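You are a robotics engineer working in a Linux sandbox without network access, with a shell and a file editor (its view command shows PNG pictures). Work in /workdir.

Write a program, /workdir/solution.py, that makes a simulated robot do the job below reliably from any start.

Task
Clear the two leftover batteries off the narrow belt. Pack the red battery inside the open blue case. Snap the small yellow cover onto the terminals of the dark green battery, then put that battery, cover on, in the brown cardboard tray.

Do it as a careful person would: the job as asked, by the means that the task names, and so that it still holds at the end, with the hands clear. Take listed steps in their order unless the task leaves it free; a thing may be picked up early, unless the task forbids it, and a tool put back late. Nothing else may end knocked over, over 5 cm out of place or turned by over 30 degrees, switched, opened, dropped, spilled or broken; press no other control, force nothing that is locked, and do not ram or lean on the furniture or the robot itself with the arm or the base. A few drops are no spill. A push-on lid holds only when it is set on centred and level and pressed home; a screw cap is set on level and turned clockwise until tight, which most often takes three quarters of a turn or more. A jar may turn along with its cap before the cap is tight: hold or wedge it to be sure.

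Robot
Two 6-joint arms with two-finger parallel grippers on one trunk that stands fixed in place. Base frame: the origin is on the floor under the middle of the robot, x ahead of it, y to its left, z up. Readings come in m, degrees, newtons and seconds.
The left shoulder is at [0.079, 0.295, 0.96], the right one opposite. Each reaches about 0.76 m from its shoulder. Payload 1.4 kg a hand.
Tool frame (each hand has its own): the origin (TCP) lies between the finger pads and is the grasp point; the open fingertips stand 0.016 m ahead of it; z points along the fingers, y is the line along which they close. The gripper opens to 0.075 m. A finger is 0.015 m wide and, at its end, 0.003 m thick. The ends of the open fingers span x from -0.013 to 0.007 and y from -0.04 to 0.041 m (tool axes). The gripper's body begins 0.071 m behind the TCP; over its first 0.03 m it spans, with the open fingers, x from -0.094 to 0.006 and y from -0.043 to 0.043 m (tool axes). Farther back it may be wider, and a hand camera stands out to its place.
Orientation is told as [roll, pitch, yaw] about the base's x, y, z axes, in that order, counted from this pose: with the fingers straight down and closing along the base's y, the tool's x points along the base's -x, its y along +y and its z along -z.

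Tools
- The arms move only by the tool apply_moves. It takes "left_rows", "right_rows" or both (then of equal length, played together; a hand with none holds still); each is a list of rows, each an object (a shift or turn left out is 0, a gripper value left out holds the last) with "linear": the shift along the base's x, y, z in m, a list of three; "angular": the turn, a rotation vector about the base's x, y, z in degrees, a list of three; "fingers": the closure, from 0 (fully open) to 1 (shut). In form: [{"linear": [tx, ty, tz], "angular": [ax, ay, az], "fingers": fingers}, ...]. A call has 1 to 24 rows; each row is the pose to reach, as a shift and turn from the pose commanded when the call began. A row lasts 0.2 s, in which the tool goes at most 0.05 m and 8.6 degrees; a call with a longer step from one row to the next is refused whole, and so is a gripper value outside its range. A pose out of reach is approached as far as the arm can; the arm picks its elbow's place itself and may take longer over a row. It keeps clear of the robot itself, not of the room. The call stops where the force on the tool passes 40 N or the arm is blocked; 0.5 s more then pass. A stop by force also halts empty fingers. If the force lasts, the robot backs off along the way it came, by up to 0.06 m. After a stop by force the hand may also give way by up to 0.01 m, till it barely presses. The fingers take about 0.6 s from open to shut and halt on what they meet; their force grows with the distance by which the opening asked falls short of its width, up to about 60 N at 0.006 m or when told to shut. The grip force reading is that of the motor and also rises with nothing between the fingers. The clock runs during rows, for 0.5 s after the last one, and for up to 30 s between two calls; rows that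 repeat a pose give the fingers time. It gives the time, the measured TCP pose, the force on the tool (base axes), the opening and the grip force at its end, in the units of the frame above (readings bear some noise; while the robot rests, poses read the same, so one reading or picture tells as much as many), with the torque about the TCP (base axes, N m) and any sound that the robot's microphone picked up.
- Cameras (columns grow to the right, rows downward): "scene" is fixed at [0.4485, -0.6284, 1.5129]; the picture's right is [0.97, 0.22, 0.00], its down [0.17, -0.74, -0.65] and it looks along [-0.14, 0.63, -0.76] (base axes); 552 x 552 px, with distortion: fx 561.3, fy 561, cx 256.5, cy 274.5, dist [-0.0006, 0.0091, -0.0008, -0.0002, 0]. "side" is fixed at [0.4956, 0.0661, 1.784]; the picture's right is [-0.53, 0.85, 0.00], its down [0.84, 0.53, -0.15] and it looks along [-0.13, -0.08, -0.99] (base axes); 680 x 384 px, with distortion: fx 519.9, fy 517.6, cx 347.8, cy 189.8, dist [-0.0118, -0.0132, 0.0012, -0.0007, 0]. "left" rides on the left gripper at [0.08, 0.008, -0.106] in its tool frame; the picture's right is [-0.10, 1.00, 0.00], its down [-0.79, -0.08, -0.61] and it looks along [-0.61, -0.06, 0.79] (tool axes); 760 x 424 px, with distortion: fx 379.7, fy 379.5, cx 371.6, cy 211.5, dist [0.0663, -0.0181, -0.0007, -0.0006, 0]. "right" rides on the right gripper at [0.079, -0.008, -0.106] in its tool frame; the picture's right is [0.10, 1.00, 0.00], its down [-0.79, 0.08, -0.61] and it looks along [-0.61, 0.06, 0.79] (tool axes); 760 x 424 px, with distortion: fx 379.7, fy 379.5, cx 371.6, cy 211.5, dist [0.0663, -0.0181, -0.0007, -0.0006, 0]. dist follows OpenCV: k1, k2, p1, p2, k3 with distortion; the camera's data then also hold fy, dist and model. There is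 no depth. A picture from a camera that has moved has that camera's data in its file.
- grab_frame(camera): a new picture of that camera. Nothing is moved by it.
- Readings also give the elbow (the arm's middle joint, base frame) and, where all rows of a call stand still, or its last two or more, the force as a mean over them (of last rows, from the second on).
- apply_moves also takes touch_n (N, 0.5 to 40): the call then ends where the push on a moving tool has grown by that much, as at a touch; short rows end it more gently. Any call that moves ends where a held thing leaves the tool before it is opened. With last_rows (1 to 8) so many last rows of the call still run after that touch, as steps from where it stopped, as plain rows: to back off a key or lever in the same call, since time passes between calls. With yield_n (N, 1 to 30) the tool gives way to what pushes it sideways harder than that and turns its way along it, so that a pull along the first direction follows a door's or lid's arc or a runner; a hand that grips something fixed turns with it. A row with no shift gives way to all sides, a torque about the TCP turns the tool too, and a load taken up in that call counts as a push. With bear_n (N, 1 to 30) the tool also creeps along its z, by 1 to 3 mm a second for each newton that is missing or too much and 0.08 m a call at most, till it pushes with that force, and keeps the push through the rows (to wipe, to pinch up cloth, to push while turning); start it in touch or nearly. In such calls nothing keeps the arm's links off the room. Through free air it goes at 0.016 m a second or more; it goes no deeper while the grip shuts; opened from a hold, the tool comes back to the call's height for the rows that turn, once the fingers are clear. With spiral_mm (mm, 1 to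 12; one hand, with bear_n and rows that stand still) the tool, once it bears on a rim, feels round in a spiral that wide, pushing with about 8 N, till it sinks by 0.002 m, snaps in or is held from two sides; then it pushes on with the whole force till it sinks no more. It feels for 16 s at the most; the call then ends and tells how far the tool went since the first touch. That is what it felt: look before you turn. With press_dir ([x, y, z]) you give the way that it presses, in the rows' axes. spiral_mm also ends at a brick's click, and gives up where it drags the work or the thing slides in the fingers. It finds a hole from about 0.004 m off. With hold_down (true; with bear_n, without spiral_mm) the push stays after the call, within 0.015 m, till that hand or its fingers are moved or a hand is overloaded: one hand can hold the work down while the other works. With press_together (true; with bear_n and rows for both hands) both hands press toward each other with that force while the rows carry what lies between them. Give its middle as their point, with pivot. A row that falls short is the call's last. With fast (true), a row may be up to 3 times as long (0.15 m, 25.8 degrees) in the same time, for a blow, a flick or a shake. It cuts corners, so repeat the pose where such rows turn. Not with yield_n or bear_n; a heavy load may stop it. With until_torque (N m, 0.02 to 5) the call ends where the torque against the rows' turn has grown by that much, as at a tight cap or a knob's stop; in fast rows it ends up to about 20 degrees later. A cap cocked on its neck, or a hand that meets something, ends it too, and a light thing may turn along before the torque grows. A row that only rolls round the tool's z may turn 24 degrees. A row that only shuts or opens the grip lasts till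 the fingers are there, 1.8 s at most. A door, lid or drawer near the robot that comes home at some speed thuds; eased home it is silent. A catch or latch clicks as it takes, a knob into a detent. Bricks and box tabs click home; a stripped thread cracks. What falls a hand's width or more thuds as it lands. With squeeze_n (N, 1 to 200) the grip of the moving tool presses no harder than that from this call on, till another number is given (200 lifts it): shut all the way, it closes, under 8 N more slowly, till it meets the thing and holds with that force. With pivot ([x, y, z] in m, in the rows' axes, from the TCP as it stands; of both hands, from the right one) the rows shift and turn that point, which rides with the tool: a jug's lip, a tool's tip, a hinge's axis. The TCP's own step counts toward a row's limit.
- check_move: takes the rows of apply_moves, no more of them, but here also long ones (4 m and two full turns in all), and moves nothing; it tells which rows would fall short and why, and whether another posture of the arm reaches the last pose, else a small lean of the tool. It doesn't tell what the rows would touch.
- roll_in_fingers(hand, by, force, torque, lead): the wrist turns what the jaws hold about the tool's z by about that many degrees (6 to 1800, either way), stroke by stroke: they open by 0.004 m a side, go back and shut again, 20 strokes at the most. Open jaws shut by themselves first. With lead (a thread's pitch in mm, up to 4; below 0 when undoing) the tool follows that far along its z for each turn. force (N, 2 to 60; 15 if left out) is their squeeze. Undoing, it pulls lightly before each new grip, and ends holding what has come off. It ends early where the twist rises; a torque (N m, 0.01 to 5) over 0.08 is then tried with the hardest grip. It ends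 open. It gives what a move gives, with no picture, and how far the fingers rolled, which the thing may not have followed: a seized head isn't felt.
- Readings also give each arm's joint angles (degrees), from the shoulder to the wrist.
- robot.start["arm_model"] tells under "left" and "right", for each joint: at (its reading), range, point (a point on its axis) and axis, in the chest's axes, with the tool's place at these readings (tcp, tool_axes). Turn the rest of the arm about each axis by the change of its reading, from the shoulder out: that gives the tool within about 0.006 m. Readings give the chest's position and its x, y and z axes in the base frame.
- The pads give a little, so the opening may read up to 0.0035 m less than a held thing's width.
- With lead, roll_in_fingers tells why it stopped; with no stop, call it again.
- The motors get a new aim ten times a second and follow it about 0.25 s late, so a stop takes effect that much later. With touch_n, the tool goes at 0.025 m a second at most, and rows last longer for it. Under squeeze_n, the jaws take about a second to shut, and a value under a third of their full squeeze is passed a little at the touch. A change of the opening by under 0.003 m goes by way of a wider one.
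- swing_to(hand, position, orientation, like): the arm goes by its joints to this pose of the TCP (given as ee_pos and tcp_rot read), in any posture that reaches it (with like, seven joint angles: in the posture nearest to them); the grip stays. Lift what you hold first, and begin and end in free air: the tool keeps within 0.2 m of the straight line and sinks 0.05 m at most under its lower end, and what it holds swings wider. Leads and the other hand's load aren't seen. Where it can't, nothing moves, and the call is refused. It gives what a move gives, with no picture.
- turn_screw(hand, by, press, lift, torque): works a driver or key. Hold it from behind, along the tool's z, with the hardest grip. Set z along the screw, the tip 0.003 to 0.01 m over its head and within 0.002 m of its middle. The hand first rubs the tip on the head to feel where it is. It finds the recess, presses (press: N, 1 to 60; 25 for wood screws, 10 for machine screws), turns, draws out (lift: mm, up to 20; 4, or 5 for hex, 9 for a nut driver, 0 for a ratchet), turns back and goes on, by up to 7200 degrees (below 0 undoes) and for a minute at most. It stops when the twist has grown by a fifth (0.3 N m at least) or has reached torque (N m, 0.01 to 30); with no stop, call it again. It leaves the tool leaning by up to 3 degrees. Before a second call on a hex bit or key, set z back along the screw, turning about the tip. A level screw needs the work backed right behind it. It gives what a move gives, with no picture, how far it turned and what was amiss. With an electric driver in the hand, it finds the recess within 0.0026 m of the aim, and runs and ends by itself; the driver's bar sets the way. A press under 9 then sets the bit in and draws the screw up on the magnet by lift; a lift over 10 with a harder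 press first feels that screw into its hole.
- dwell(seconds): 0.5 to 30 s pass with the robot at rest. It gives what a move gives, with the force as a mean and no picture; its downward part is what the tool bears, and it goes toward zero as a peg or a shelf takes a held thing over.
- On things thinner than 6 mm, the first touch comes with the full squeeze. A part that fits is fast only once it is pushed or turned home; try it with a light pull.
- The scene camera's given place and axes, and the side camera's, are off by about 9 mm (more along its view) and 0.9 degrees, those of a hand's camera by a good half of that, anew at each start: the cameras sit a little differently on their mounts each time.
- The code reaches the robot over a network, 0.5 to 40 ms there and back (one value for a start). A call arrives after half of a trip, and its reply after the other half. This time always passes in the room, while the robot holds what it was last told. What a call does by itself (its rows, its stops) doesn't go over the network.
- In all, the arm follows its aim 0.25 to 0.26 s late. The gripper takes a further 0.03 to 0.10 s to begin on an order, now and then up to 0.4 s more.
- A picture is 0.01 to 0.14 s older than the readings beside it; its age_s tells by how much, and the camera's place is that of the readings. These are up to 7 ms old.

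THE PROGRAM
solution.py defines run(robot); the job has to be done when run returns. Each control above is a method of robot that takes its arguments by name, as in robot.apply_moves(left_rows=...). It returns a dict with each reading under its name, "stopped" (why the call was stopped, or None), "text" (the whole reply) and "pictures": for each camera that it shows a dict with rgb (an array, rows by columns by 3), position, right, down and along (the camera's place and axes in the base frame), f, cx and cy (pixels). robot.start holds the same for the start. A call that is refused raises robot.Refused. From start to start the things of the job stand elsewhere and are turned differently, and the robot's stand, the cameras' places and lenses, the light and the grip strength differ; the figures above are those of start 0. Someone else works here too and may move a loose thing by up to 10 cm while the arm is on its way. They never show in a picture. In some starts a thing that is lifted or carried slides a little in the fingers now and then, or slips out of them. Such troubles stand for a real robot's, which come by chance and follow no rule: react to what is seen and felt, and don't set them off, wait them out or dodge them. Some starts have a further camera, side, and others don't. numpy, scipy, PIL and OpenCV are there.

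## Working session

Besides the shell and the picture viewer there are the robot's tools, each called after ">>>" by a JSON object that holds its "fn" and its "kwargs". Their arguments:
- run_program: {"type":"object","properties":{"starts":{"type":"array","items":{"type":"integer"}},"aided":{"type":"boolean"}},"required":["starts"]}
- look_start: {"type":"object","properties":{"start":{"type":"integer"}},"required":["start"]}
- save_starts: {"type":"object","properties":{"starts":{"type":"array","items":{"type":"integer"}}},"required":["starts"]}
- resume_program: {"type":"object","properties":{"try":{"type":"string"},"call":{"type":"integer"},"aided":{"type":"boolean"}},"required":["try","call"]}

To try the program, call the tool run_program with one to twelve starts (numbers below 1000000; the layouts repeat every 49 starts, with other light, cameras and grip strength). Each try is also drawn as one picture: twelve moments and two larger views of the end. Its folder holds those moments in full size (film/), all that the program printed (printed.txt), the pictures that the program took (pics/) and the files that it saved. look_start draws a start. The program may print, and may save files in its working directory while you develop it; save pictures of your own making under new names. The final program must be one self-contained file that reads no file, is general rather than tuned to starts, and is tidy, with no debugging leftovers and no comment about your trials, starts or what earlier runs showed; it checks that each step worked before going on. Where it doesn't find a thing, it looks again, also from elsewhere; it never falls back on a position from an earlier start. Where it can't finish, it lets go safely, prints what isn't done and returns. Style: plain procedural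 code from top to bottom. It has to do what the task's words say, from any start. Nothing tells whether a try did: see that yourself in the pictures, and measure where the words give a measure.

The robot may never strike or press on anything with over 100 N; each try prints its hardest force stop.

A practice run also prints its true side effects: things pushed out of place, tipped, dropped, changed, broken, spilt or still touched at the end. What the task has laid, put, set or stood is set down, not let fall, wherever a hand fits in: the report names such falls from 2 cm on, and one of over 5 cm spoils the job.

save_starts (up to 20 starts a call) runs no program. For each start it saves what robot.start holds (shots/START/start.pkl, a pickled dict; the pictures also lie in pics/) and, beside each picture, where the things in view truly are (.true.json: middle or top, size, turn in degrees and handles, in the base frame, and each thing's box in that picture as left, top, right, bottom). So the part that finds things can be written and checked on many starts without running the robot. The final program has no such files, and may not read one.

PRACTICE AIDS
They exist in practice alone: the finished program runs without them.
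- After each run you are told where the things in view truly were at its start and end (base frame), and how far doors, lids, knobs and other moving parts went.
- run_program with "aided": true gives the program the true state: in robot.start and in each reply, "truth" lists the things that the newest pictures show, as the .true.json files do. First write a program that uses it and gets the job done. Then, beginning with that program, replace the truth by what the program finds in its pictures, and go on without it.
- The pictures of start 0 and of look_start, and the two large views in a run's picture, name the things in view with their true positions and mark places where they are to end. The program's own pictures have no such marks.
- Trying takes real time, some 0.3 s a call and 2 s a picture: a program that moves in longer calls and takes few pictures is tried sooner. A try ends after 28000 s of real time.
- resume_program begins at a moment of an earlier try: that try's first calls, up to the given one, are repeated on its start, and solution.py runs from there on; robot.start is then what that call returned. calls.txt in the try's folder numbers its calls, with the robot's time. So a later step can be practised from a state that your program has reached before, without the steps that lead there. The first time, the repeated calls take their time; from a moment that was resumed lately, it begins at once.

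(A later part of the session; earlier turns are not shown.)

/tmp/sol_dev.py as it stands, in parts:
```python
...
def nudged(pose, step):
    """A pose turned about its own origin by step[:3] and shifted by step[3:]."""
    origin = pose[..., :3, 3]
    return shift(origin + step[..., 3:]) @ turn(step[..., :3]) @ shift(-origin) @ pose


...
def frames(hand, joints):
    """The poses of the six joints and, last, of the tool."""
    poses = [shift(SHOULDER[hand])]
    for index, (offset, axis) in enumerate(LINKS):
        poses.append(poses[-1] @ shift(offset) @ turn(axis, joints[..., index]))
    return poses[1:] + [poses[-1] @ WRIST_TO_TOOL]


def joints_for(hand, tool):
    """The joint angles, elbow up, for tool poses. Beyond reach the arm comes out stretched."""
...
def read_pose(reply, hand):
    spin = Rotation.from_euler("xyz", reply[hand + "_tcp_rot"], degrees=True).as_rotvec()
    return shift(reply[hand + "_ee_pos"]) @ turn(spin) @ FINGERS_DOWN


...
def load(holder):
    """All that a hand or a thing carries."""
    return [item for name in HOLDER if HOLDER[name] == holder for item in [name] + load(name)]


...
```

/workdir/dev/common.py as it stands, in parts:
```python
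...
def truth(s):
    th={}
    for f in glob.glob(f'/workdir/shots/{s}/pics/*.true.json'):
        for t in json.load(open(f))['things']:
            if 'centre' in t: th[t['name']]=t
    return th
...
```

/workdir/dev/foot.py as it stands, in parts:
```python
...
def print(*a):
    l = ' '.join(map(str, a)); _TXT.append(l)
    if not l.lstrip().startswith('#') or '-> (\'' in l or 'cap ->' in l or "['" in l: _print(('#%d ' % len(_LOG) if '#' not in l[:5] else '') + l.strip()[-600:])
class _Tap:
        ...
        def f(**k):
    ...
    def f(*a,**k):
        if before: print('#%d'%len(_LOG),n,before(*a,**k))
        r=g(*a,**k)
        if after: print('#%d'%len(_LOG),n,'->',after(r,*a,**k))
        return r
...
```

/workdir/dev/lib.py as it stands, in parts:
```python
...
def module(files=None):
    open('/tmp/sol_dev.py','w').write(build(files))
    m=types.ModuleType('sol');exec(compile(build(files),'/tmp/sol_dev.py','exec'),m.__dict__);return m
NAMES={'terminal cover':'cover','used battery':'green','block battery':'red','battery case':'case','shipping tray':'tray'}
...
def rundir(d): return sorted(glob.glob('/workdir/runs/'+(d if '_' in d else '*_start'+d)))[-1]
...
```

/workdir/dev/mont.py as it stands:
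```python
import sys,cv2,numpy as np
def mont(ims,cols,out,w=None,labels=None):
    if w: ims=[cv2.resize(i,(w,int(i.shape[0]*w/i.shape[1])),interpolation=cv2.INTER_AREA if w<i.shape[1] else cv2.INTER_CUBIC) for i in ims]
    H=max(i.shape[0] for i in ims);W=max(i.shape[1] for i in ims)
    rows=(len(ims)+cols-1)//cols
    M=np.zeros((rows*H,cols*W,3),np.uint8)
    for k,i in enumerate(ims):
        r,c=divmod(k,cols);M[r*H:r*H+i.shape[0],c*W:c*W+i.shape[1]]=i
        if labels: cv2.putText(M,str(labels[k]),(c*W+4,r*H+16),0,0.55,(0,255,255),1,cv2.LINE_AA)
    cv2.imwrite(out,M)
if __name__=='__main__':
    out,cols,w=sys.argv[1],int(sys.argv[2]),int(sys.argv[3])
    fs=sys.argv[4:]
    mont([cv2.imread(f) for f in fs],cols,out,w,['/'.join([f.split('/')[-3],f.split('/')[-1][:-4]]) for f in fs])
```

```bash
cd /workdir/dev; cat bench.py rp.py lib.py v.py tr.py seq.py; ls ../runs; ls ../runs/* | head -60
```

```text
from rp import *
from multiprocessing import Pool
cv2.setNumThreads(1)
def one(a):
    d,seed=a;S=module();_,V=replay(S,d,upto=10,quiet=True,seed=seed)
    st,L=pickle.load(open(rundir(d)+'/log.pkl','rb'));T={}
    for r in [st]+[x[2] for x in L[:10] if x[0]=='grab_frame']: T.update({NAMES[t['name']]:t['centre'] for t in r.get('truth') or [] if t['name'] in NAMES and 'centre' in t})
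    if not T: T={NAMES[n]:t['centre'] for n,t in truth(int(d.split('t')[-1])%49).items() if n in NAMES}
    e=np.array([S.pose_of(n)[:2,3]-T[n][:2] for n in T if n in S.FOUND])*1e3;m=np.median(e,0)
    return '%3.0f/%-3.0f L%d N%d%s'%(np.linalg.norm(m),np.linalg.norm(e-m,axis=1).max(),sum(v['looseness']>1 for v in V),sum(bool(s and s.get('new')) for v in V for s in v['seen'].values())-len(S.FOUND),''.join(' -'+n[:3] for n in S.SHAPE if n not in S.FOUND))
if __name__=='__main__':
    D=[d.split('/')[-1] for p in sys.argv[2:] for d in sorted(glob.glob('/workdir/runs/%s*'%p))];n=int(sys.argv[1])
    with Pool(2) as P: R=P.map(one,[(d,s) for d in D for s in range(n)])
    for i,d in enumerate(D): print('%-12s'%d,' | '.join('%-18s'%r for r in R[n*i:n*i+n]))
# offline replay of a logged run's pictures up to the first grasp: rp.py RUN [n...]
from lib import *
def replay(S,d,want=(),upto=999,quiet=False,seed=0):
    st,L=pickle.load(open(rundir(d)+'/log.pkl','rb'));P={k:p for k,c,p,_,_ in pictures(d)};ims={};out=[]
    S.MEAN[:]=0;S.COVARIANCE[:]=0;S.begin(st)
    if seed:
        rng=np.random.default_rng(seed*100+int(d.split('t')[-1]))
        for h in S.HANDS: S.MEAN[S.SLOT[h,'offset']]=rng.normal(0,np.radians(1.5),6)
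    def ex(k,h,p):
        c0=S.tool_pose(h);v=S.examine(h,p);out.append(v)
        if not quiet: print(k,h[0],(S.difference(S.tool_pose(h),c0)[3:]*1e3).round(1),line(v))
        if k in want: ims[k]=overlay(S,v,p['rgb'])
    for h in S.HANDS: ex(h[0],h,st['pictures'][h])
    for k,(n,kw,r,_) in enumerate(L,1):
        if k>upto: break
        if n=='grab_frame': ex(str(k),kw['camera'],P[k]())
        else:
            S.take_readings(r)
            if max(r['left_grasp_force'],r['right_grasp_force'])>20: break
    return ims,out
if __name__=='__main__':
    S=module();want=sys.argv[3:];ims,_=replay(S,sys.argv[1].split(":")[0],want,int(sys.argv[2]),seed=int((sys.argv[1]+":0").split(":")[1]))
    for h in S.HANDS: print(h,np.degrees(S.joint_errors(h)).round(1))
    print({n:S.pose_of(n)[:2,3].round(3).tolist() for n in S.ANCHOR})
    if want: mont([ims[w] for w in want],2,'m.png',None,want)
import sys,types,glob,time
from common import *
from mont import mont
def build(files=None):
    return ''.join(open(f).read() for f in sorted(glob.glob('/workdir/src/[a-z]_*.py')) if files is None or f.split('/')[-1][0] in files)
def module(files=None):
    open('/tmp/sol_dev.py','w').write(build(files))
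    m=types.ModuleType('sol');exec(compile(build(files),'/tmp/sol_dev.py','exec'),m.__dict__);return m
NAMES={'terminal cover':'cover','used battery':'green','block battery':'red','battery case':'case','shipping tray':'tray'}
def overlay(S,view,rgb,z=1,box=True):
    im=cv2.resize(np.ascontiguousarray(rgb[:,:,::-1]),None,fx=z,fy=z,interpolation=cv2.INTER_CUBIC)
    P=lambda a:tuple(int(x) for x in np.clip(((a+.5)*z-.5)*16,-1e6,1e6))
    for n,s in view['seen'].items():
        if s:
            for a in s['rim']: cv2.circle(im,P(a),12,(0,255,0),-1,cv2.LINE_AA,4)
            for a in s['lost']: cv2.circle(im,P(a),12,(0,0,255),-1,cv2.LINE_AA,4)
        elif n in S.ANCHOR and n!='gap':
            T=S.expected(view['hand'],n)[0]
            if T[2,3]>.03:
              for part in S.SHAPE[n]:
                h=cv2.convexHull(S.project(view,S.carried(T,part)).astype(np.float32))[:,0]
                cv2.polylines(im,[np.array([P(a) for a in h],np.int32)],True,(255,0,255),1,cv2.LINE_AA,4)
    return im
def line(view):
    return ('LOOSE ' if view['looseness']>1 else '')+' '.join('%s %.0f,%.0f/%.0f s%.0f%s'%(n[:3],s['match']*100,s['overlap']*100,s['shown']*100,s['surprise'],' NEW' if s.get('new') else '*' if 'guess' in s else '') for n,s in view['seen'].items() if s)

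def zoom(S,view,rgb,n,r=None,out=300):
    if n not in S.ANCHOR: return None
    T=S.expected(view['hand'],n)[0];u=S.project(view,T[:3,3])
    if not(0<u[0]<760 and 0<u[1]<424) or T[2,3]<.04: return None
    r=r or (.02 if n=='cover' else .036)*380/T[2,3];z=out/2/r
    A=np.array([[z,0,out/2-z*u[0]],[0,z,out/2-z*u[1]]]);im=cv2.warpAffine(np.ascontiguousarray(rgb[:,:,::-1]),A,(out,out),flags=cv2.INTER_CUBIC)
    P=lambda a:tuple(int(x) for x in np.clip((A@np.r_[a,1])*16,-1e6,1e6))
    for m,s in view['seen'].items():
        if s:
            for a in s['rim']: cv2.circle(im,P(a),16,(0,255,0),-1,cv2.LINE_AA,4)
            for a in s['lost']: cv2.circle(im,P(a),16,(0,0,255),-1,cv2.LINE_AA,4)
        elif m in S.ANCHOR and m!='gap' and S.expected(view['hand'],m)[0][2,3]>.04:
            for part in S.SHAPE[m]:
                h=cv2.convexHull(S.project(view,S.carried(S.expected(view['hand'],m)[0],part)).astype(np.float32))[:,0]
                cv2.polylines(im,[np.array([P(a) for a in h],np.int32)],True,(255,0,255),1,cv2.LINE_AA,4)
    return im
def rundir(d): return sorted(glob.glob('/workdir/runs/'+(d if '_' in d else '*_start'+d)))[-1]
def pictures(d):
    """yields (call number, camera, picture, reply, state) of a logged run"""
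    d=rundir(d);st,L=pickle.load(open(d+'/log.pkl','rb'))
    fs=[f for f in sorted(glob.glob(d+'/pics/*.png'),key=lambda f:int(f.split('/')[-1].split('_')[0])) if not f.split('/')[-1].startswith('000_')]
    G=[(k+1,x) for k,x in enumerate(L) if x[0]=='grab_frame']
    fs=fs[len(fs)-len(G):]
    for f,(k,x) in zip(fs,G):
        c=x[1]['camera'];assert c in f
        yield k,c,(lambda f=f,x=x,c=c:dict(x[2]['pictures'][c],rgb=cv2.imread(f)[:,:,::-1].copy())),x[2],x[3]
def setstate(S,state):
    known,arm,*more=pickle.loads(state);S.restore(known);S.FOUND.clear();S.FOUND.update(more[0] if more else known[2]);S.CLUTTER[:]=more[1] if more else 0;S.ARM.clear();S.ARM.update(arm)
# v.py RUN n1 n2 ... : overlays; c12/g12/r12 zooms
from lib import *
import os
if os.path.exists('/workdir/dev/m.png'): os.remove('/workdir/dev/m.png')
S=module();want=sys.argv[2:];ims={};N=dict(c='cover',g='green',r='red')
for k,c,p,rep,state in pictures(sys.argv[1]):
    ws=[w for w in want if w.lstrip('cgrt')==str(k)]
    if not ws or c not in S.HANDS: continue
    setstate(S,state);p=p();v=S.examine(c,p);print(k,c,line(v))
    for w in ws:
        if w[0]=='t': ims[w]=overlay(S,v,p['rgb'],3)[240:690,900:1350]
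        else: ims[w]=zoom(S,v,p['rgb'],N[w[0]],out=370) if w[0] in N else overlay(S,v,p['rgb'])
want=[w for w in want if ims.get(w) is not None]
mont([ims[w] for w in want],min(len(want),1520//ims[want[0]].shape[1]),'/workdir/dev/m.png',None,want)
import sys,glob,re
d=sys.argv[1];d=sorted(glob.glob('/workdir/runs/'+(d if '_' in d else '*_start'+d)))[-1];a,b=int(sys.argv[2]),int(sys.argv[3]);k=0
print('==',d[14:])
for l in open(d+'/trace.txt'):
    m=re.match(r'\s*#(\d+)',l);k=int(m[1]) if m else k
    l=re.sub(r' (gap|tra|cas) \d+,\d+/\d+ s-?\d+(?!\d| NEW|\*)','',l.rstrip()) if len(sys.argv)<5 else l.rstrip()
    if a<=k<=b: print(re.sub(' +',' ',l)[:200])
from lib import *
S=module();st,L=pickle.load(open(rundir(sys.argv[1])+'/log.pkl','rb'));a,b=int(sys.argv[2]),int(sys.argv[3]);prev=None
np.set_printoptions(precision=1,sign=' ',floatmode='fixed')
for k in range(a,b+1):
    n,kw,r,aim=L[k-1]
    if n!='apply_moves': print(k,n);continue
    h='right' if 'right_rows' in kw else 'left';row=kw[h+'_rows'][-1];step=np.r_[np.radians(row.get('angular',[0,0,0])),row.get('linear',[0,0,0])]
    A=S.nudged(S.frames(h,aim[h])[-1],step);T=S.read_pose(r,h);q=S.joints_for(h,T);R=S.turn(S.Z,-q[0])[:3,:3]
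    if prev is not None: print(k,len(kw[h+'_rows']),'cmd',R@step[3:]*1e3,'moved',R@(T-prev)[:3,3]*1e3,'lag',R@(A-T)[:3,3]*1e3,'dq',np.degrees(q-S.joints_for(h,prev))[:5],'qlag',np.degrees(S.joints_for(h,A)-q)[:5],'F',R@r[h+'_ft_force'])
    prev=T
003_start0
004_start0
004_start1
004_start12
004_start17
005_start0
005_start22
006_start0
007_start26
008_start0
008_start14
008_start19
008_start26
009_start14
009_start26
010_start14
010_start26
011_start0
011_start26
012_start1
012_start2
012_start3
012_start4
012_start5
012_start6
012_start7
012_start8
../runs/003_start0:
calls.txt
film
film.png
log.pkl
pics
printed.txt
solution.py

../runs/004_start0:
calls.txt
film
film.png
log.pkl
pics
printed.txt
solution.py

../runs/004_start1:
calls.txt
film
film.png
log.pkl
pics
printed.txt
solution.py

../runs/004_start12:
calls.txt
film
film.png
log.pkl
pics
printed.txt
solution.py

../runs/004_start17:
calls.txt
film
film.png
log.pkl
pics
printed.txt
solution.py

../runs/005_start0:
calls.txt
film
film.png
log.pkl
pics
printed.txt
solution.py

../runs/005_start22:
calls.txt
film
film.png
log.pkl
pics
```

View /workdir/start0/pics/000_scene.png

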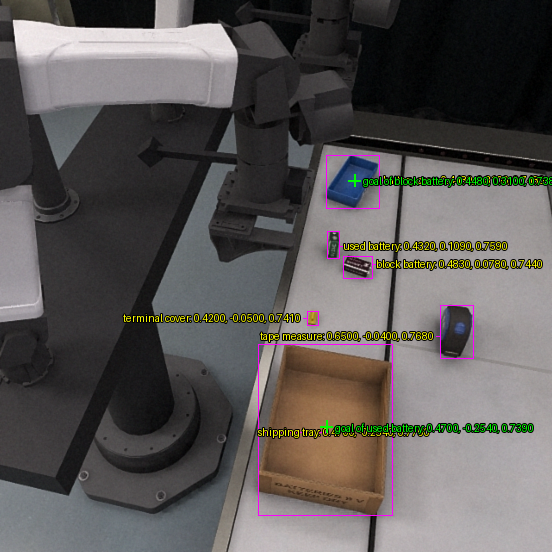

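```bash
cd /workdir/dev; export OMP_NUM_THREADS=1; cat common.py; time python3 bench.py 4 011 012
```

```text
import json,glob,pickle,numpy as np,cv2
from scipy.spatial.transform import Rotation as Rot
np.set_printoptions(precision=4,suppress=True,linewidth=170)
R0=np.diag([-1.,1,-1])
def toolR(rpy): return Rot.from_euler('xyz',rpy,degrees=True).as_matrix()@R0
def start(s): return pickle.load(open(f'/workdir/shots/{s}/start.pkl','rb'))
def truth(s):
    th={}
    for f in glob.glob(f'/workdir/shots/{s}/pics/*.true.json'):
        for t in json.load(open(f))['things']:
            if 'centre' in t: th[t['name']]=t
    return th
def camR(p): return np.array([p['right'],p['down'],p['along']]).T
def K(p): return np.array([[p['f'],0,p['cx']],[0,p.get('fy',p['f']),p['cy']],[0,0,1]])
def proj(p,P):
    Q=(np.atleast_2d(P)-p['position'])@camR(p)
    return cv2.projectPoints(Q,np.zeros(3),np.zeros(3),K(p),np.array(p['dist'],float))[0][:,0]
def loadlog(d): return pickle.load(open(f'/workdir/runs/{d}/log.pkl','rb'))
def boxpts(c,size,yaw):
    a=np.radians(yaw);R=np.array([[np.cos(a),-np.sin(a),0],[np.sin(a),np.cos(a),0],[0,0,1]])
    return np.array([[x,y,z] for x in(-.5,.5) for y in(-.5,.5) for z in(-.5,.5)])*size@R.T+c
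EDG=[(i,j) for i in range(8) for j in range(i) if bin(i^j).count('1')==1]
011_start0    12/2   L0 N0      |  11/2   L0 N0      |  12/2   L0 N0      |  12/2   L0 N0     
011_start26   13/4   L0 N0      |  12/6   L1 N1      |  13/5   L2 N2      |  12/5   L2 N2     
012_start1     4/2   L0 N0      |   5/2   L0 N0      |   4/3   L0 N0      |   4/2   L0 N0     
012_start2     3/4   L0 N0      |   3/4   L0 N0      |   5/4   L0 N0      |   4/4   L0 N0     
012_start3     7/4   L1 N0      |  28/22  L0 N0 -gap |  29/22  L0 N0 -gap |   7/3   L1 N0     
012_start4     6/2   L0 N0      |   7/3   L0 N0      |   6/3   L0 N0      |   6/2   L0 N0     
012_start5    18/11  L1 N1 -gap |  18/11  L0 N0 -gap |  18/9   L0 N0 -gap |  17/11  L0 N0 -gap
012_start6    14/5   L1 N1      |  14/4   L0 N0      |  14/7   L1 N0      |  13/4   L0 N0     
012_start7    43/31  L5 N5 -gap |   5/5   L1 N1 -gap |   6/3   L0 N0 -tra -gap |  54/30  L5 N4 -gap
012_start8    21/6   L0 N0      |  21/6   L0 N0      |  20/6   L0 N0      |  22/6   L0 N0     
real	0m34.794s
user	1m5.802s
sys	0m0.890s
```

```bash
cd /workdir/dev; export OMP_NUM_THREADS=1; python3 - <<'E'
from lib import *
for s in range(40):
    T=truth(s)
    print(s,' '.join('%s(%.3f %.3f)'%(NAMES.get(n,n)[:4],*t['centre'][:2]) for n,t in sorted(T.items()) if 'centre' in t))
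E
```

```text
0 case(0.448 0.310) red(0.483 0.078) tray(0.470 -0.254) tape(0.650 -0.040) cove(0.420 -0.050) gree(0.432 0.109)
1 case(0.479 0.252) red(0.459 0.109) tray(0.512 -0.223) cove(0.470 -0.100) gree(0.463 0.026)
2 case(0.486 0.353) red(0.463 0.248) tray(0.505 -0.204) cove(0.470 -0.050) gree(0.556 0.117)
3 case(0.589 0.183) red(0.540 0.063) tray(0.546 -0.372) cove(0.520 -0.100) gree(0.610 0.006)
4 case(0.485 0.248) red(0.458 0.106) tray(0.449 -0.360) tape(0.650 0.155) cove(0.420 -0.100) gree(0.451 0.038)
5 case(0.510 0.321) red(0.523 0.174) tray(0.497 -0.229) cove(0.470 -0.050) gree(0.578 0.089)
6 case(0.552 0.323) red(0.544 0.048) tray(0.501 -0.309) tape(0.624 0.100) cove(0.470 -0.100) gree(0.524 0.107)
7 red(0.530 0.015) tray(0.543 -0.290) cove(0.520 -0.150) gree(0.579 -0.042)
8 case(0.562 0.266) red(0.610 0.025) tray(0.580 -0.396) cove(0.520 -0.100) gree(0.578 0.098)
9 case(0.527 0.281) red(0.539 0.164) tray(0.509 -0.203) cove(0.470 -0.050) gree(0.454 0.118)
10 case(0.585 0.279) red(0.563 0.017) tray(0.529 -0.434) cove(0.520 -0.150) gree(0.596 -0.153)
11 case(0.530 0.314) red(0.534 0.175) tray(0.542 -0.249) cove(0.520 -0.100) gree(0.577 -0.105)
12 case(0.504 0.301) red(0.455 0.011) tray(0.503 -0.262) cove(0.470 -0.100) gree(0.517 -0.021)
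13 case(0.529 0.286) red(0.552 0.094) tray(0.556 -0.324) cove(0.520 -0.100) gree(0.587 0.026)
14 case(0.500 0.262) red(0.494 0.052) tray(0.495 -0.336) cove(0.470 -0.100) gree(0.452 -0.055)
15 case(0.563 0.351) red(0.513 0.087) tray(0.566 -0.311) cove(0.520 -0.050) gree(0.479 0.160)
16 case(0.426 0.221) red(0.450 -0.006) tray(0.449 -0.417) cove(0.420 -0.150) gree(0.519 -0.028)
17 case(0.555 0.287) red(0.613 0.078) tray(0.556 -0.244) cove(0.520 -0.050) gree(0.523 0.040)
18 case(0.494 0.304) red(0.518 0.058) tray(0.453 -0.330) cove(0.420 -0.050) gree(0.387 0.096)
19 case(0.507 0.296) red(0.532 0.109) tray(0.501 -0.271) cove(0.470 -0.050) gree(0.504 0.015)
20 case(0.519 0.375) red(0.563 0.132) tray(0.505 -0.306) cove(0.470 -0.050) gree(0.564 0.033)
21 case(0.462 0.334) red(0.481 0.098) tray(0.464 -0.371) tape(0.650 0.281) cove(0.420 -0.100) gree(0.471 -0.093)
22 case(0.438 0.357) red(0.418 0.189) tray(0.462 -0.228) cove(0.420 -0.050) gree(0.447 0.056)
23 case(0.443 0.323) red(0.449 0.221) tray(0.456 -0.314) tape(0.650 0.184) cove(0.420 -0.100) gree(0.399 0.050)
24 case(0.460 0.249) red(0.460 0.071) tray(0.530 -0.327) cove(0.470 -0.100) gree(0.509 -0.004)
25 case(0.552 0.349) red(0.571 0.167) tray(0.543 -0.297) cove(0.520 -0.050) gree(0.502 -0.092)
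26 case(0.502 0.207) red(0.531 -0.025) tray(0.533 -0.336) cove(0.470 -0.150) gree(0.435 -0.032)
27 case(0.459 0.239) red(0.442 0.135) tray(0.507 -0.354) tape(0.700 -0.149) cove(0.470 -0.150) gree(0.554 -0.118)
28 case(0.524 0.277) red(0.593 0.119) cove(0.520 -0.150) gree(0.485 -0.018)
29 case(0.533 0.338) red(0.541 0.229) tray(0.514 -0.326) cove(0.470 -0.050) gree(0.536 -0.042)
30 red(0.505 0.160) tray(0.575 -0.304) cove(0.520 -0.150) gree(0.525 -0.029)
31 case(0.518 0.280) red(0.520 0.006) tray(0.503 -0.231) cove(0.470 -0.100) gree(0.436 0.107)
32 case(0.496 0.358) red(0.459 0.051) tray(0.447 -0.222) tape(0.566 0.150) cove(0.420 -0.050) gree(0.422 0.146)
33 case(0.494 0.276) red(0.478 0.031) tray(0.525 -0.399) cove(0.470 -0.150) gree(0.522 -0.059)
34 case(0.488 0.378) red(0.431 0.112) tray(0.498 -0.341) cove(0.470 -0.050) gree(0.513 -0.035)
35 case(0.546 0.237) red(0.594 0.113) tray(0.544 -0.272) cove(0.520 -0.100) gree(0.527 0.024)
36 case(0.531 0.269) red(0.489 0.166) tray(0.550 -0.242) cove(0.520 -0.100) gree(0.606 -0.014)
37 red(0.559 0.142) tray(0.563 -0.234) cove(0.520 -0.100) gree(0.561 -0.011)
38 case(0.492 0.283) red(0.435 0.055) tray(0.454 -0.298) tape(0.650 0.210) cove(0.420 -0.100) gree(0.432 0.111)
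39 case(0.556 0.328) red(0.439 0.158) tray(0.510 -0.272) cove(0.470 -0.100) gree(0.549 0.027)
```

```bash
cd /workdir/dev; export OMP_NUM_THREADS=1; python3 rp.py 012_start7 10 l r 3 5 8 10 ; python3 - <<'E'
from lib import *
st,L=pickle.load(open(rundir('012_start7')+'/log.pkl','rb'))
print([(k+1,x[0]) for k,x in enumerate(L[:14])])
E
```

```text
l l [4.9 1.9 6.4] fin 41,100/100 s3 gre 67,92/67 s0 NEW red 100,87/100 s0 NEW
r r [ 0.4  5.6 20. ] LOOSE fin 88,100/96 s8 tra 83,89/63 s1 NEW cas 67,87/94 s9 NEW gre 100,84/100 s0 NEW cov 82,80/100 s-0 NEW
3 r [-13.1  -9.   11. ] LOOSE fin 87,100/96 s0 gre 100,68/100 s1 cov 71,77/100 s24 red 64,82/55 s12*
5 r [10.3  6.1 -6.5] LOOSE fin 92,100/100 s0 gre 81,80/100 s14 red 86,87/100 s1 NEW
8 l [ -0.3 -13.9  -8. ] LOOSE fin 78,100/100 s2 cas 97,97/100 s1 NEW cov 100,76/100 s8*
10 l [-4.3  3.2  4. ] LOOSE fin 63,100/100 s0 cas 95,98/60 s4 gre 83,80/100 s1 NEW red 93,88/100 s0 NEW
left [ 2.1  1.6 -2.5 -1.7  1.1  3. ]
right [ 0.1 -2.8 -4.   4.1  1.4 -3.7]
{'green': [0.615, -0.023], 'red': [0.561, 0.033], 'tray': [0.607, -0.252], 'case': [0.616, 0.204], 'cover': [0.559, -0.126]}
[(1, 'apply_moves'), (2, 'apply_moves'), (3, 'grab_frame'), (4, 'apply_moves'), (5, 'grab_frame'), (6, 'apply_moves'), (7, 'apply_moves'), (8, 'grab_frame'), (9, 'apply_moves'), (10, 'grab_frame'), (11, 'apply_moves'), (12, 'grab_frame'), (13, 'apply_moves'), (14, 'grab_frame')]
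```

View /workdir/dev/m.png

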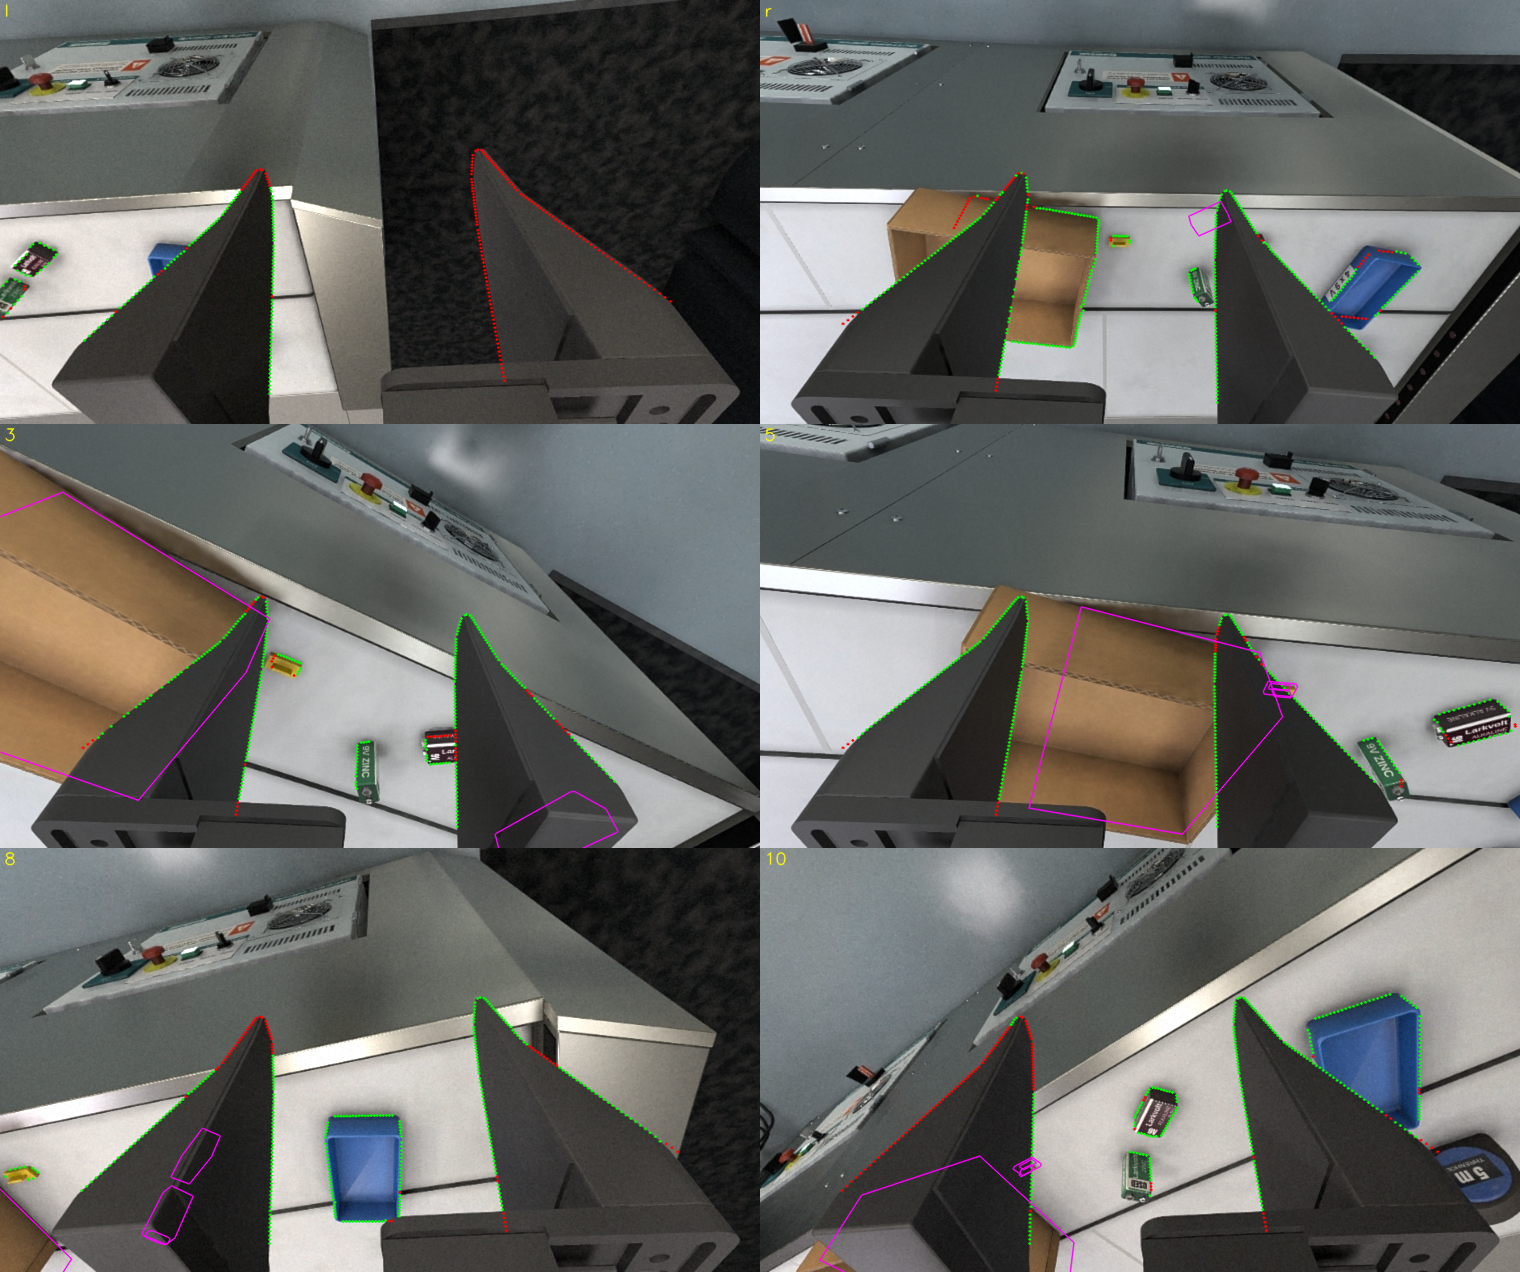

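```bash
cd /workdir/dev; export OMP_NUM_THREADS=1; python3 tr.py 012_start1 0 400 | grep -v "^ #" | cut -c1-120
```

```text
== 012_start1
#10 best_grip -> red 5.3 left w46 (0.458 0.117 0.755 h-85 t30)
#10 best_grip -> red 5.3 left w46 (0.458 0.117 0.755 h-85 t30)
#12 best_grip -> red 4.6 left w46 (0.458 0.115 0.755 h-85 t30)
#15 lower_to -> [-0.5 0.5 0.6] push 2 Fz 1.9
#20 lower_to -> [-0.5 0.3 -1. ] push 5 Fz 0.0
#25 take -> opening 47.6
#25 best_goal -> (0.473 0.256 0.757 h10 t30)
#27 best_goal -> (0.473 0.252 0.757 h10 t31)
#29 lower_to -> [-1.5 0.7 1.5] push 3 Fz 1.4
#33 lower_to -> [-1.5 0.3 0.7] push 0 Fz 1.4
#39 touch_down -> [ 6.3 -0.6 1.7] push 11 Fz 6.1
#43 deliver -> ('red', np.True_)
#45 best_grip -> cover 3.9 left w3 (0.464 -0.100 0.758 h-90 t25)
#47 best_grip -> cover 2.5 left w3 (0.464 -0.100 0.757 h-90 t25)
#50 lower_to -> [ 0. -0.7 0.5] push -3 Fz -0.4
#58 lower_to -> [-0.1 0.5 -0.4] push -4 Fz -0.1
#67 touch_down -> [4.2 0.9 5.8] push 11 Fz 4.7
Setback: the fingers have missed the cover
#75 best_grip -> cover 4.2 left w3 (0.459 -0.100 0.758 h-95 t25)
#78 best_grip -> cover 3.3 left w3 (0.460 -0.100 0.758 h-95 t25)
#81 lower_to -> [ 0.1 -1.5 0.2] push 6 Fz 0.9
#88 lower_to -> [ 0.5 -0.2 -1.7] push 4 Fz 1.3
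#96 touch_down -> [ 0.8 -0.8 -0.7] push 12 Fz 3.8
#101 take -> opening 1.9
#101 best_goal -> (0.456 0.025 0.804 h-52 t24)
#103 best_goal -> (0.456 0.025 0.804 h-52 t23)
#108 lower_to -> [ 1. 0.6 -1.4] push 4 Fz 0.1
#115 lower_to -> [-0.3 -0.1 -0.5] push 7 Fz 2.3
#119 lower_to -> [-0.6 0.1 -0.4] push 3 Fz 0.6
#124 touch_down -> [ 1.1 -1. 0.4] push 10 Fz 3.6
#130 cap -> True
#132 best_grip -> green 1.8 right w25 (0.454 0.023 0.772 h38 t15)
#132 best_grip -> green 1.8 right w25 (0.454 0.023 0.772 h38 t15)
#135 best_grip -> green 1.1 right w25 (0.455 0.023 0.772 h38 t15)
#138 lower_to -> [-0.2 -1. -0.4] push 1 Fz 1.0
#144 lower_to -> [-0.7 -0.4 -1.7] push 6 Fz 1.9
#149 take -> opening 25.3
#149 best_goal -> (0.508 -0.228 0.773 h90 t13)
#151 best_goal -> (0.508 -0.228 0.773 h90 t13)
#154 lower_to -> [-0.6 -0. -2.7] push 1 Fz -0.3
#163 lower_to -> [1.5 0.2 2.1] push 14 Fz 4.2
#163 touch_down -> [1.5 0.2 5.1] push 14 Fz 4.2
#167 deliver -> ('green', np.True_)
calls 170 pics 30 cpu 21
```

```bash
cd /workdir/dev; export OMP_NUM_THREADS=1; python3 seq.py 012_start1 30 41; python3 seq.py 012_start1 86 99;  python3 seq.py 012_start1 152 166
```

```text
30 grab_frame
32 2 cmd [ 2.2 -0.1 -2.0] moved [ 1.5 -0.2 -1.9] lag [ 3.3  1.9 -0.6] dq [-0.0  0.6 -0.5 -0.0 -0.0] qlag [ 0.2  0.5 -0.5 -0.4  0.3] F [-3.1 -0.7  0.8]
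33 2 cmd [ 1.0 -0.0 -2.0] moved [-0.1  0.2 -2.2] lag [ 4.5  1.7 -0.4] dq [ 0.0  0.4 -0.2 -0.1  0.0] qlag [ 0.2  0.6 -0.6 -0.5  0.2] F [-2.8 -0.1  1.4]
34 2 cmd [ 1.0 -0.1 -2.0] moved [ 2.3  0.3 -1.3] lag [ 3.2  1.2 -1.1] dq [ 0.1  0.5 -0.4 -0.3 -0.0] qlag [ 0.1  0.6 -0.5 -0.4  0.2] F [-2.7  0.7  1.5]
35 2 cmd [-0.4 -0.2 -2.0] moved [ 0.7 -0.1 -0.1] lag [ 2.2  1.1 -3.0] dq [ 0.0  0.1  0.1 -0.3 -0.0] qlag [ 0.1  0.8 -0.4 -0.5  0.3] F [-3.0 -0.9  2.0]
36 2 cmd [-0.9 -0.2 -2.0] moved [ 1.8 -0.4 -0.1] lag [-0.5  1.4 -4.9] dq [-0.1  0.2 -0.0 -0.5  0.1] qlag [ 0.2  0.8 -0.1 -0.5  0.2] F [-1.4  0.7  3.0]
37 2 cmd [-1.0  0.0 -2.0] moved [ 1.7  0.4  0.2] lag [-3.2  1.0 -7.1] dq [ 0.1  0.1  0.0 -0.5 -0.1] qlag [ 0.1  1.0  0.2 -0.5  0.3] F [-0.9 -1.3  2.9]
38 2 cmd [-1.0  0.2 -2.0] moved [ 1.0 -0.1 -0.1] lag [-5.2  1.3 -9.0] dq [-0.0  0.1  0.1 -0.4  0.1] qlag [ 0.1  1.1  0.5 -0.6  0.2] F [-1.3 -0.4  3.6]
39 2 cmd [-1.1  0.3 -2.0] moved [ 0.4  0.3 -0.2] lag [ -6.7   1.3 -10.8] dq [ 0.1  0.0  0.2 -0.4 -0.1] qlag [ 0.1  1.3  0.7 -0.7  0.3] F [ 0.5 -1.4  6.1]
40 3 cmd [ 2.3 -1.6  7.0] moved [ 0.3 -0.4  0.7] lag [-4.7  0.1 -4.4] dq [-0.1 -0.1  0.0 -0.0  0.0] qlag [ 0.1  0.4  0.2  0.5 -0.1] F [ 1.3  0.1  1.9]
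41 3 cmd [ 0.0  0.0  0.0] moved [-0.1 -0.3 -0.1] lag [-4.6  0.4 -4.3] dq [-0.0  0.0 -0.1  0.2 -0.0] qlag [ 0.1  0.4  0.2  0.4 -0.1] F [ 0.6  0.1  0.7]
87 2 cmd [-0.3  0.7 -1.6] moved [-2.4  0.5 -7.5] lag [ 0.6  1.7 -0.6] dq [ 0.1  0.1  1.5 -1.2 -0.0] qlag [ 0.2  0.1 -0.1 -0.1 -0.3] F [10.7  0.1 -1.3]
88 2 cmd [ 1.6  0.3  1.0] moved [ 2.5  0.5  4.2] lag [-0.2  1.5 -3.8] dq [ 0.0  0.2 -1.2  0.7  0.0] qlag [ 0.2  0.4  0.1 -0.3 -0.3] F [-6.3 -0.3  1.3]
89 grab_frame
90 2 cmd [-0.1  0.3 -2.0] moved [ 0.1  0.6 -0.3] lag [-0.4  1.1 -5.5] dq [ 0.1  0.0 -0.0 -0.0  0.0] qlag [ 0.2  0.5  0.3 -0.6 -0.3] F [-5.3 -0.8  0.3]
91 2 cmd [-0.1 -0.1 -2.0] moved [ 1.1 -0.1  0.0] lag [-1.6  1.1 -7.5] dq [-0.0  0.1 -0.2 -0.1  0.0] qlag [ 0.2  0.4  0.9 -0.9 -0.3] F [-1.5 -0.4  0.8]
92 2 cmd [-0.8 -0.1 -2.0] moved [ 0.5 -0.1 -5.2] lag [-2.9  1.1 -4.3] dq [ 0.0 -0.2  1.7 -1.9 -0.1] qlag [ 0.2  0.3  0.2  0.3 -0.2] F [ 9.1 -0.0  1.4]
93 2 cmd [-1.1 -0.0 -2.0] moved [-0.1 -0.2 -0.1] lag [-3.9  1.2 -6.2] dq [-0.0 -0.2  0.3 -0.2  0.0] qlag [ 0.2  0.2  1.0 -0.3 -0.3] F [ 9.5 -0.7  3.3]
94 2 cmd [-0.9 -0.1 -2.0] moved [-0.2  0.1 -0.2] lag [-4.6  1.1 -8.0] dq [ 0.0 -0.4  0.9 -0.7 -0.1] qlag [ 0.1  0.3  1.0 -0.3 -0.1] F [ 8.7  0.8  2.1]
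95 2 cmd [-0.8  0.0 -2.0] moved [-0.1 -0.1 -0.1] lag [-5.3  1.2 -9.9] dq [-0.0 -0.4  0.9 -0.7  0.0] qlag [ 0.2  0.5  1.0 -0.3 -0.1] F [ 7.8  0.5  3.5]
96 2 cmd [-0.7  0.0 -2.0] moved [ 0.1 -0.1 -0.3] lag [ -6.1   1.3 -11.6] dq [-0.0  0.1 -0.0 -0.0  0.0] qlag [ 0.2  0.4  1.7 -0.9 -0.1] F [ 9.2  0.8  3.8]
97 2 cmd [-2.7  0.1 -1.4] moved [-0.2 -0.6  0.3] lag [ -8.6   2.0 -13.3] dq [-0.1  0.1 -0.3  0.3  0.0] qlag [ 0.1  0.9  0.8  0.3  0.4] F [ 4.4  0.2  2.1]
98 3 cmd [ 0.0  0.0  0.0] moved [-0.5 -0.0  0.0] lag [ -8.1   2.0 -13.3] dq [ 0.0 -0.1  0.1  0.0 -0.1] qlag [ 0.1  0.9  0.7  0.3  0.5] F [-5.9 -0.1  2.7]
99 4 cmd [ 8.1 -2.0 13.3] moved [-0.4 -0.1  1.4] lag [ 0.4  0.1 -1.4] dq [-0.0  0.1 -0.5  0.6 -0.0] qlag [ 0.0 -0.1  0.5 -0.6  0.0] F [-0.8 -0.5 -0.2]
153 2 cmd [ 2.0 -0.4 -1.5] moved [-1.3 -0.5 -4.6] lag [ 2.6 -0.4 -1.9] dq [-0.1  0.7 -0.2  0.1 -0.0] qlag [-0.1  0.5 -0.5 -0.2  0.2] F [-5.2  0.4  0.8]
154 2 cmd [ 3.1 -0.0  1.0] moved [ 3.5  0.1  0.3] lag [ 2.3 -0.5 -1.2] dq [-0.0  0.3 -0.6 -0.2  0.0] qlag [-0.1  0.6 -0.8  0.2  0.2] F [-2.6  1.0 -0.3]
155 grab_frame
156 2 cmd [ 0.5 -0.3 -2.0] moved [ 2.1  0.1 -0.8] lag [ 0.7 -0.9 -2.4] dq [ 0.0  0.5 -0.7  0.1 -0.0] qlag [-0.0  0.4 -0.2 -0.2 -0.2] F [-4.4 -0.2  0.4]
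157 2 cmd [-1.2 -0.2 -2.0] moved [ 0.9 -0.3  0.0] lag [-1.4 -0.9 -4.4] dq [ 0.1 -0.1  0.1 -0.3 -0.2] qlag [ 0.0  0.4  0.3 -0.5 -0.3] F [-1.1  0.7  0.8]
158 2 cmd [-1.9  0.2 -2.0] moved [-0.1  0.6 -1.0] lag [-3.2 -1.3 -5.4] dq [ 0.2  0.0  0.2 -0.3 -0.3] qlag [-0.0  0.2  0.9 -0.7 -0.4] F [-0.5  0.1  1.6]
159 2 cmd [-1.9  0.7 -1.0] moved [-0.1  0.3  0.1] lag [-5.0 -1.0 -6.5] dq [ 0.0 -0.2  0.4 -0.4  0.1] qlag [ 0.1  0.3  1.1 -0.7 -0.7] F [ 4.6 -1.0  2.7]
160 2 cmd [-1.7  0.5 -1.8] moved [-0.3  0.3  0.0] lag [-6.5 -0.7 -8.3] dq [ 0.1 -0.4  0.8 -0.8 -0.3] qlag [ 0.2  0.6  0.9 -0.3 -0.6] F [ 5.6 -0.9  2.5]
161 2 cmd [-1.5  0.3 -2.0] moved [-0.2  0.5 -0.1] lag [ -7.8  -0.8 -10.2] dq [ 0.2 -0.1  0.2 -0.2 -0.4] qlag [ 0.1  0.8  1.0 -0.3 -0.4] F [ 0.7 -0.5  3.4]
162 2 cmd [-1.3 -0.0 -2.0] moved [ 0.1 -0.2  0.0] lag [ -9.1  -0.6 -12.2] dq [-0.0 -0.1  0.1 -0.2 -0.0] qlag [ 0.1  1.1  1.0 -0.2 -0.4] F [ 4.9  0.0  4.7]
163 2 cmd [-1.4  0.0 -2.0] moved [-0.2 -0.3 -0.2] lag [-10.3  -0.3 -14.0] dq [-0.0 -0.0  0.1 -0.1  0.0] qlag [ 0.1  1.3  1.1 -0.2 -0.5] F [ 0.6 -0.8  4.2]
164 4 cmd [  8.1   0.4  10.8] moved [-0.0 -0.2  0.7] lag [-2.2  0.3 -3.8] dq [-0.0 -0.1 -0.0  0.1  0.0] qlag [ 0.0  0.4  0.2 -0.1  0.0] F [ 0.3  0.4  0.8]
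165 3 cmd [ 0.0  0.0  0.0] moved [-0.6 -0.3 -0.7] lag [-1.6  0.5 -3.1] dq [-0.1  0.0  0.1 -0.1  0.1] qlag [ 0.1  0.4  0.1 -0.0 -0.1] F [ 1.7 -0.0  1.0]
166 7 cmd [ 4.5 -0.0 55.5] moved [-0.4  0.5 42.2] lag [  3.3   0.0  10.2] dq [ 0.1 -3.4 -3.9  7.6 -0.0] qlag [ 0.0 -1.1 -0.5  0.4 -0.0] F [ 0.5 -0.3 -2.2]
```

```bash
cd /workdir/dev; export OMP_NUM_THREADS=1; cat > lag.py <<'E'
from lib import *
S=module()
np.set_printoptions(precision=2,sign=' ',floatmode='fixed')
for d in [d for p in sys.argv[1:] for d in sorted(glob.glob('/workdir/runs/%s*'%p))]:
    st,L=pickle.load(open(d+'/log.pkl','rb'));prev={};D={h:[] for h in S.HANDS}
    for n,kw,r,aim in L:
        if n!='apply_moves': continue
        h='right' if 'right_rows' in kw else 'left';row=kw[h+'_rows'][-1];step=np.r_[np.radians(row.get('angular',[0,0,0])),row.get('linear',[0,0,0])]
        A=S.nudged(S.frames(h,aim[h])[-1],step);T=S.read_pose(r,h);q=S.joints_for(h,T)
        if h in prev and len(kw[h+'_rows'])>2 and abs(r[h+'_ft_force'][2])<3: D[h].append(np.r_[np.degrees(q-prev[h]),np.degrees(S.joints_for(h,A)-q)])
        prev[h]=q
    for h in D:
        a=np.array(D[h])
        if len(a)<8: continue
        print(d[-8:],h[0],' | '.join('%5.2f %4.2f(%4.2f)'%(np.median(a[a[:,j]<-.7,6+j]),np.median(a[a[:,j]>.7,6+j]),np.max(a[a[:,j]>.7,6+j],initial=0)) for j in range(6)))
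E
python3 lag.py 011 012 2>/dev/null
```

```text
1_start0 l -0.04 0.17(0.64) | -0.78 0.75(1.22) | -0.52 0.47(0.73) | -0.31 0.33(0.80) | -0.23 0.15(0.44) | -0.28 0.30(0.35)
1_start0 r -0.13 0.12(0.32) | -0.55 0.56(1.13) | -0.29 0.14(0.60) | -0.01 0.12(0.46) | -0.30 0.38(0.47) | -0.35 0.36(0.64)
_start26 l -0.16 0.19(0.66) | -0.73 0.56(1.48) | -0.33 0.33(1.23) | -0.41 0.24(0.95) | -0.27 0.09(0.64) | -0.28 0.33(0.68)
_start26 r -0.15 0.18(0.48) | -0.56 0.52(1.24) | -0.07 0.32(1.29) | -0.26 0.30(1.04) |  0.19 -0.06(0.00) | -0.33 0.22(0.76)
2_start1 l -0.07 0.25(0.30) | -0.88 0.56(1.31) | -0.24 0.43(0.68) | -0.34 -0.03(1.45) | -0.45 0.22(0.31) | -0.39 0.30(0.50)
2_start1 r -0.14 -0.05(0.02) | -0.70 0.65(0.92) | -0.27 0.31(0.70) | -0.28 0.14(0.42) | -0.40 0.25(0.25) | -0.15 0.24(0.41)
2_start2 l -0.06 0.23(0.32) | -0.85 0.44(1.44) | -0.22 0.13(0.50) | -0.17 0.09(0.56) | -0.49 0.14(0.33) | -0.52 0.36(0.49)
2_start2 r -0.06 0.23(0.23) | -1.00 0.51(0.75) | -0.01 0.32(0.82) | -0.17 -0.27(0.43) | -0.70 0.39(0.39) | -0.11 -0.05(0.04)
2_start3 l -0.08 0.13(0.40) | -0.97 0.68(1.24) | -0.48 0.37(0.64) | -0.45 0.45(1.11) | -0.18 0.19(0.39) | -0.29 0.27(0.45)
2_start3 r -0.12 0.19(0.25) | -1.05 0.70(1.00) | -0.26 0.23(1.08) | -0.37 0.03(0.74) | -0.57 0.34(0.53) | -0.33 0.13(0.40)
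2_start4 l -0.17 0.12(0.65) | -0.79 0.62(0.66) | -0.43 0.13(0.51) | -0.16 0.18(0.49) | -0.24 0.33(0.55) | -0.34 0.46(0.77)
2_start4 r  0.07 0.12(0.12) | -0.80 0.66(0.75) | -0.45 0.39(0.63) | -0.22 0.29(0.72) | -0.33 0.37(0.37) | -0.12 -0.09(0.18)
2_start5 l -0.07 0.16(0.21) | -0.97 0.77(0.98) | -0.51 -0.10(0.66) | -0.07 0.29(0.65) | -0.61 0.30(0.43) | -0.36 0.20(0.51)
2_start5 r -0.09 0.22(0.22) | -0.71 0.77(0.82) | -0.04 0.21(0.58) | -0.21 0.03(0.34) | -0.47 0.18(0.19) | -0.19 0.13(0.21)
2_start6 l -0.05 0.05(0.17) | -0.95 0.75(1.38) | -0.03 -0.07(0.72) | -0.12 -0.09(0.77) | -0.24 0.15(0.21) | -0.19 0.34(0.51)
2_start6 r -0.39 -0.22(0.00) | -0.86 0.98(1.09) | -0.40 0.41(0.70) | -0.47 0.27(0.68) | -0.55 0.41(0.61) | -0.18 0.47(0.81)
2_start7 l -0.15 0.28(0.42) | -0.66 0.50(1.23) | -0.33 0.32(2.17) | -0.06 0.11(0.80) | -0.52 0.38(0.72) | -0.28 0.08(0.48)
2_start7 r -0.13 0.07(0.19) | -0.68 1.02(1.14) | -0.61 0.34(0.96) | -0.21 0.14(0.39) |  0.02 0.31(0.31) | -0.20 0.29(0.64)
2_start8 l -0.10 0.17(0.33) | -0.94 0.34(0.92) | -0.04 -0.14(1.49) | -0.23 -0.18(0.50) | -0.50 0.34(0.51) | -0.53 0.38(0.56)
2_start8 r  0.03 0.19(0.24) | -0.89 0.64(0.89) | -0.52 0.23(0.79) | -0.19 0.08(0.52) | -0.27 0.30(0.31) | -0.26 -0.00(0.29)
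```

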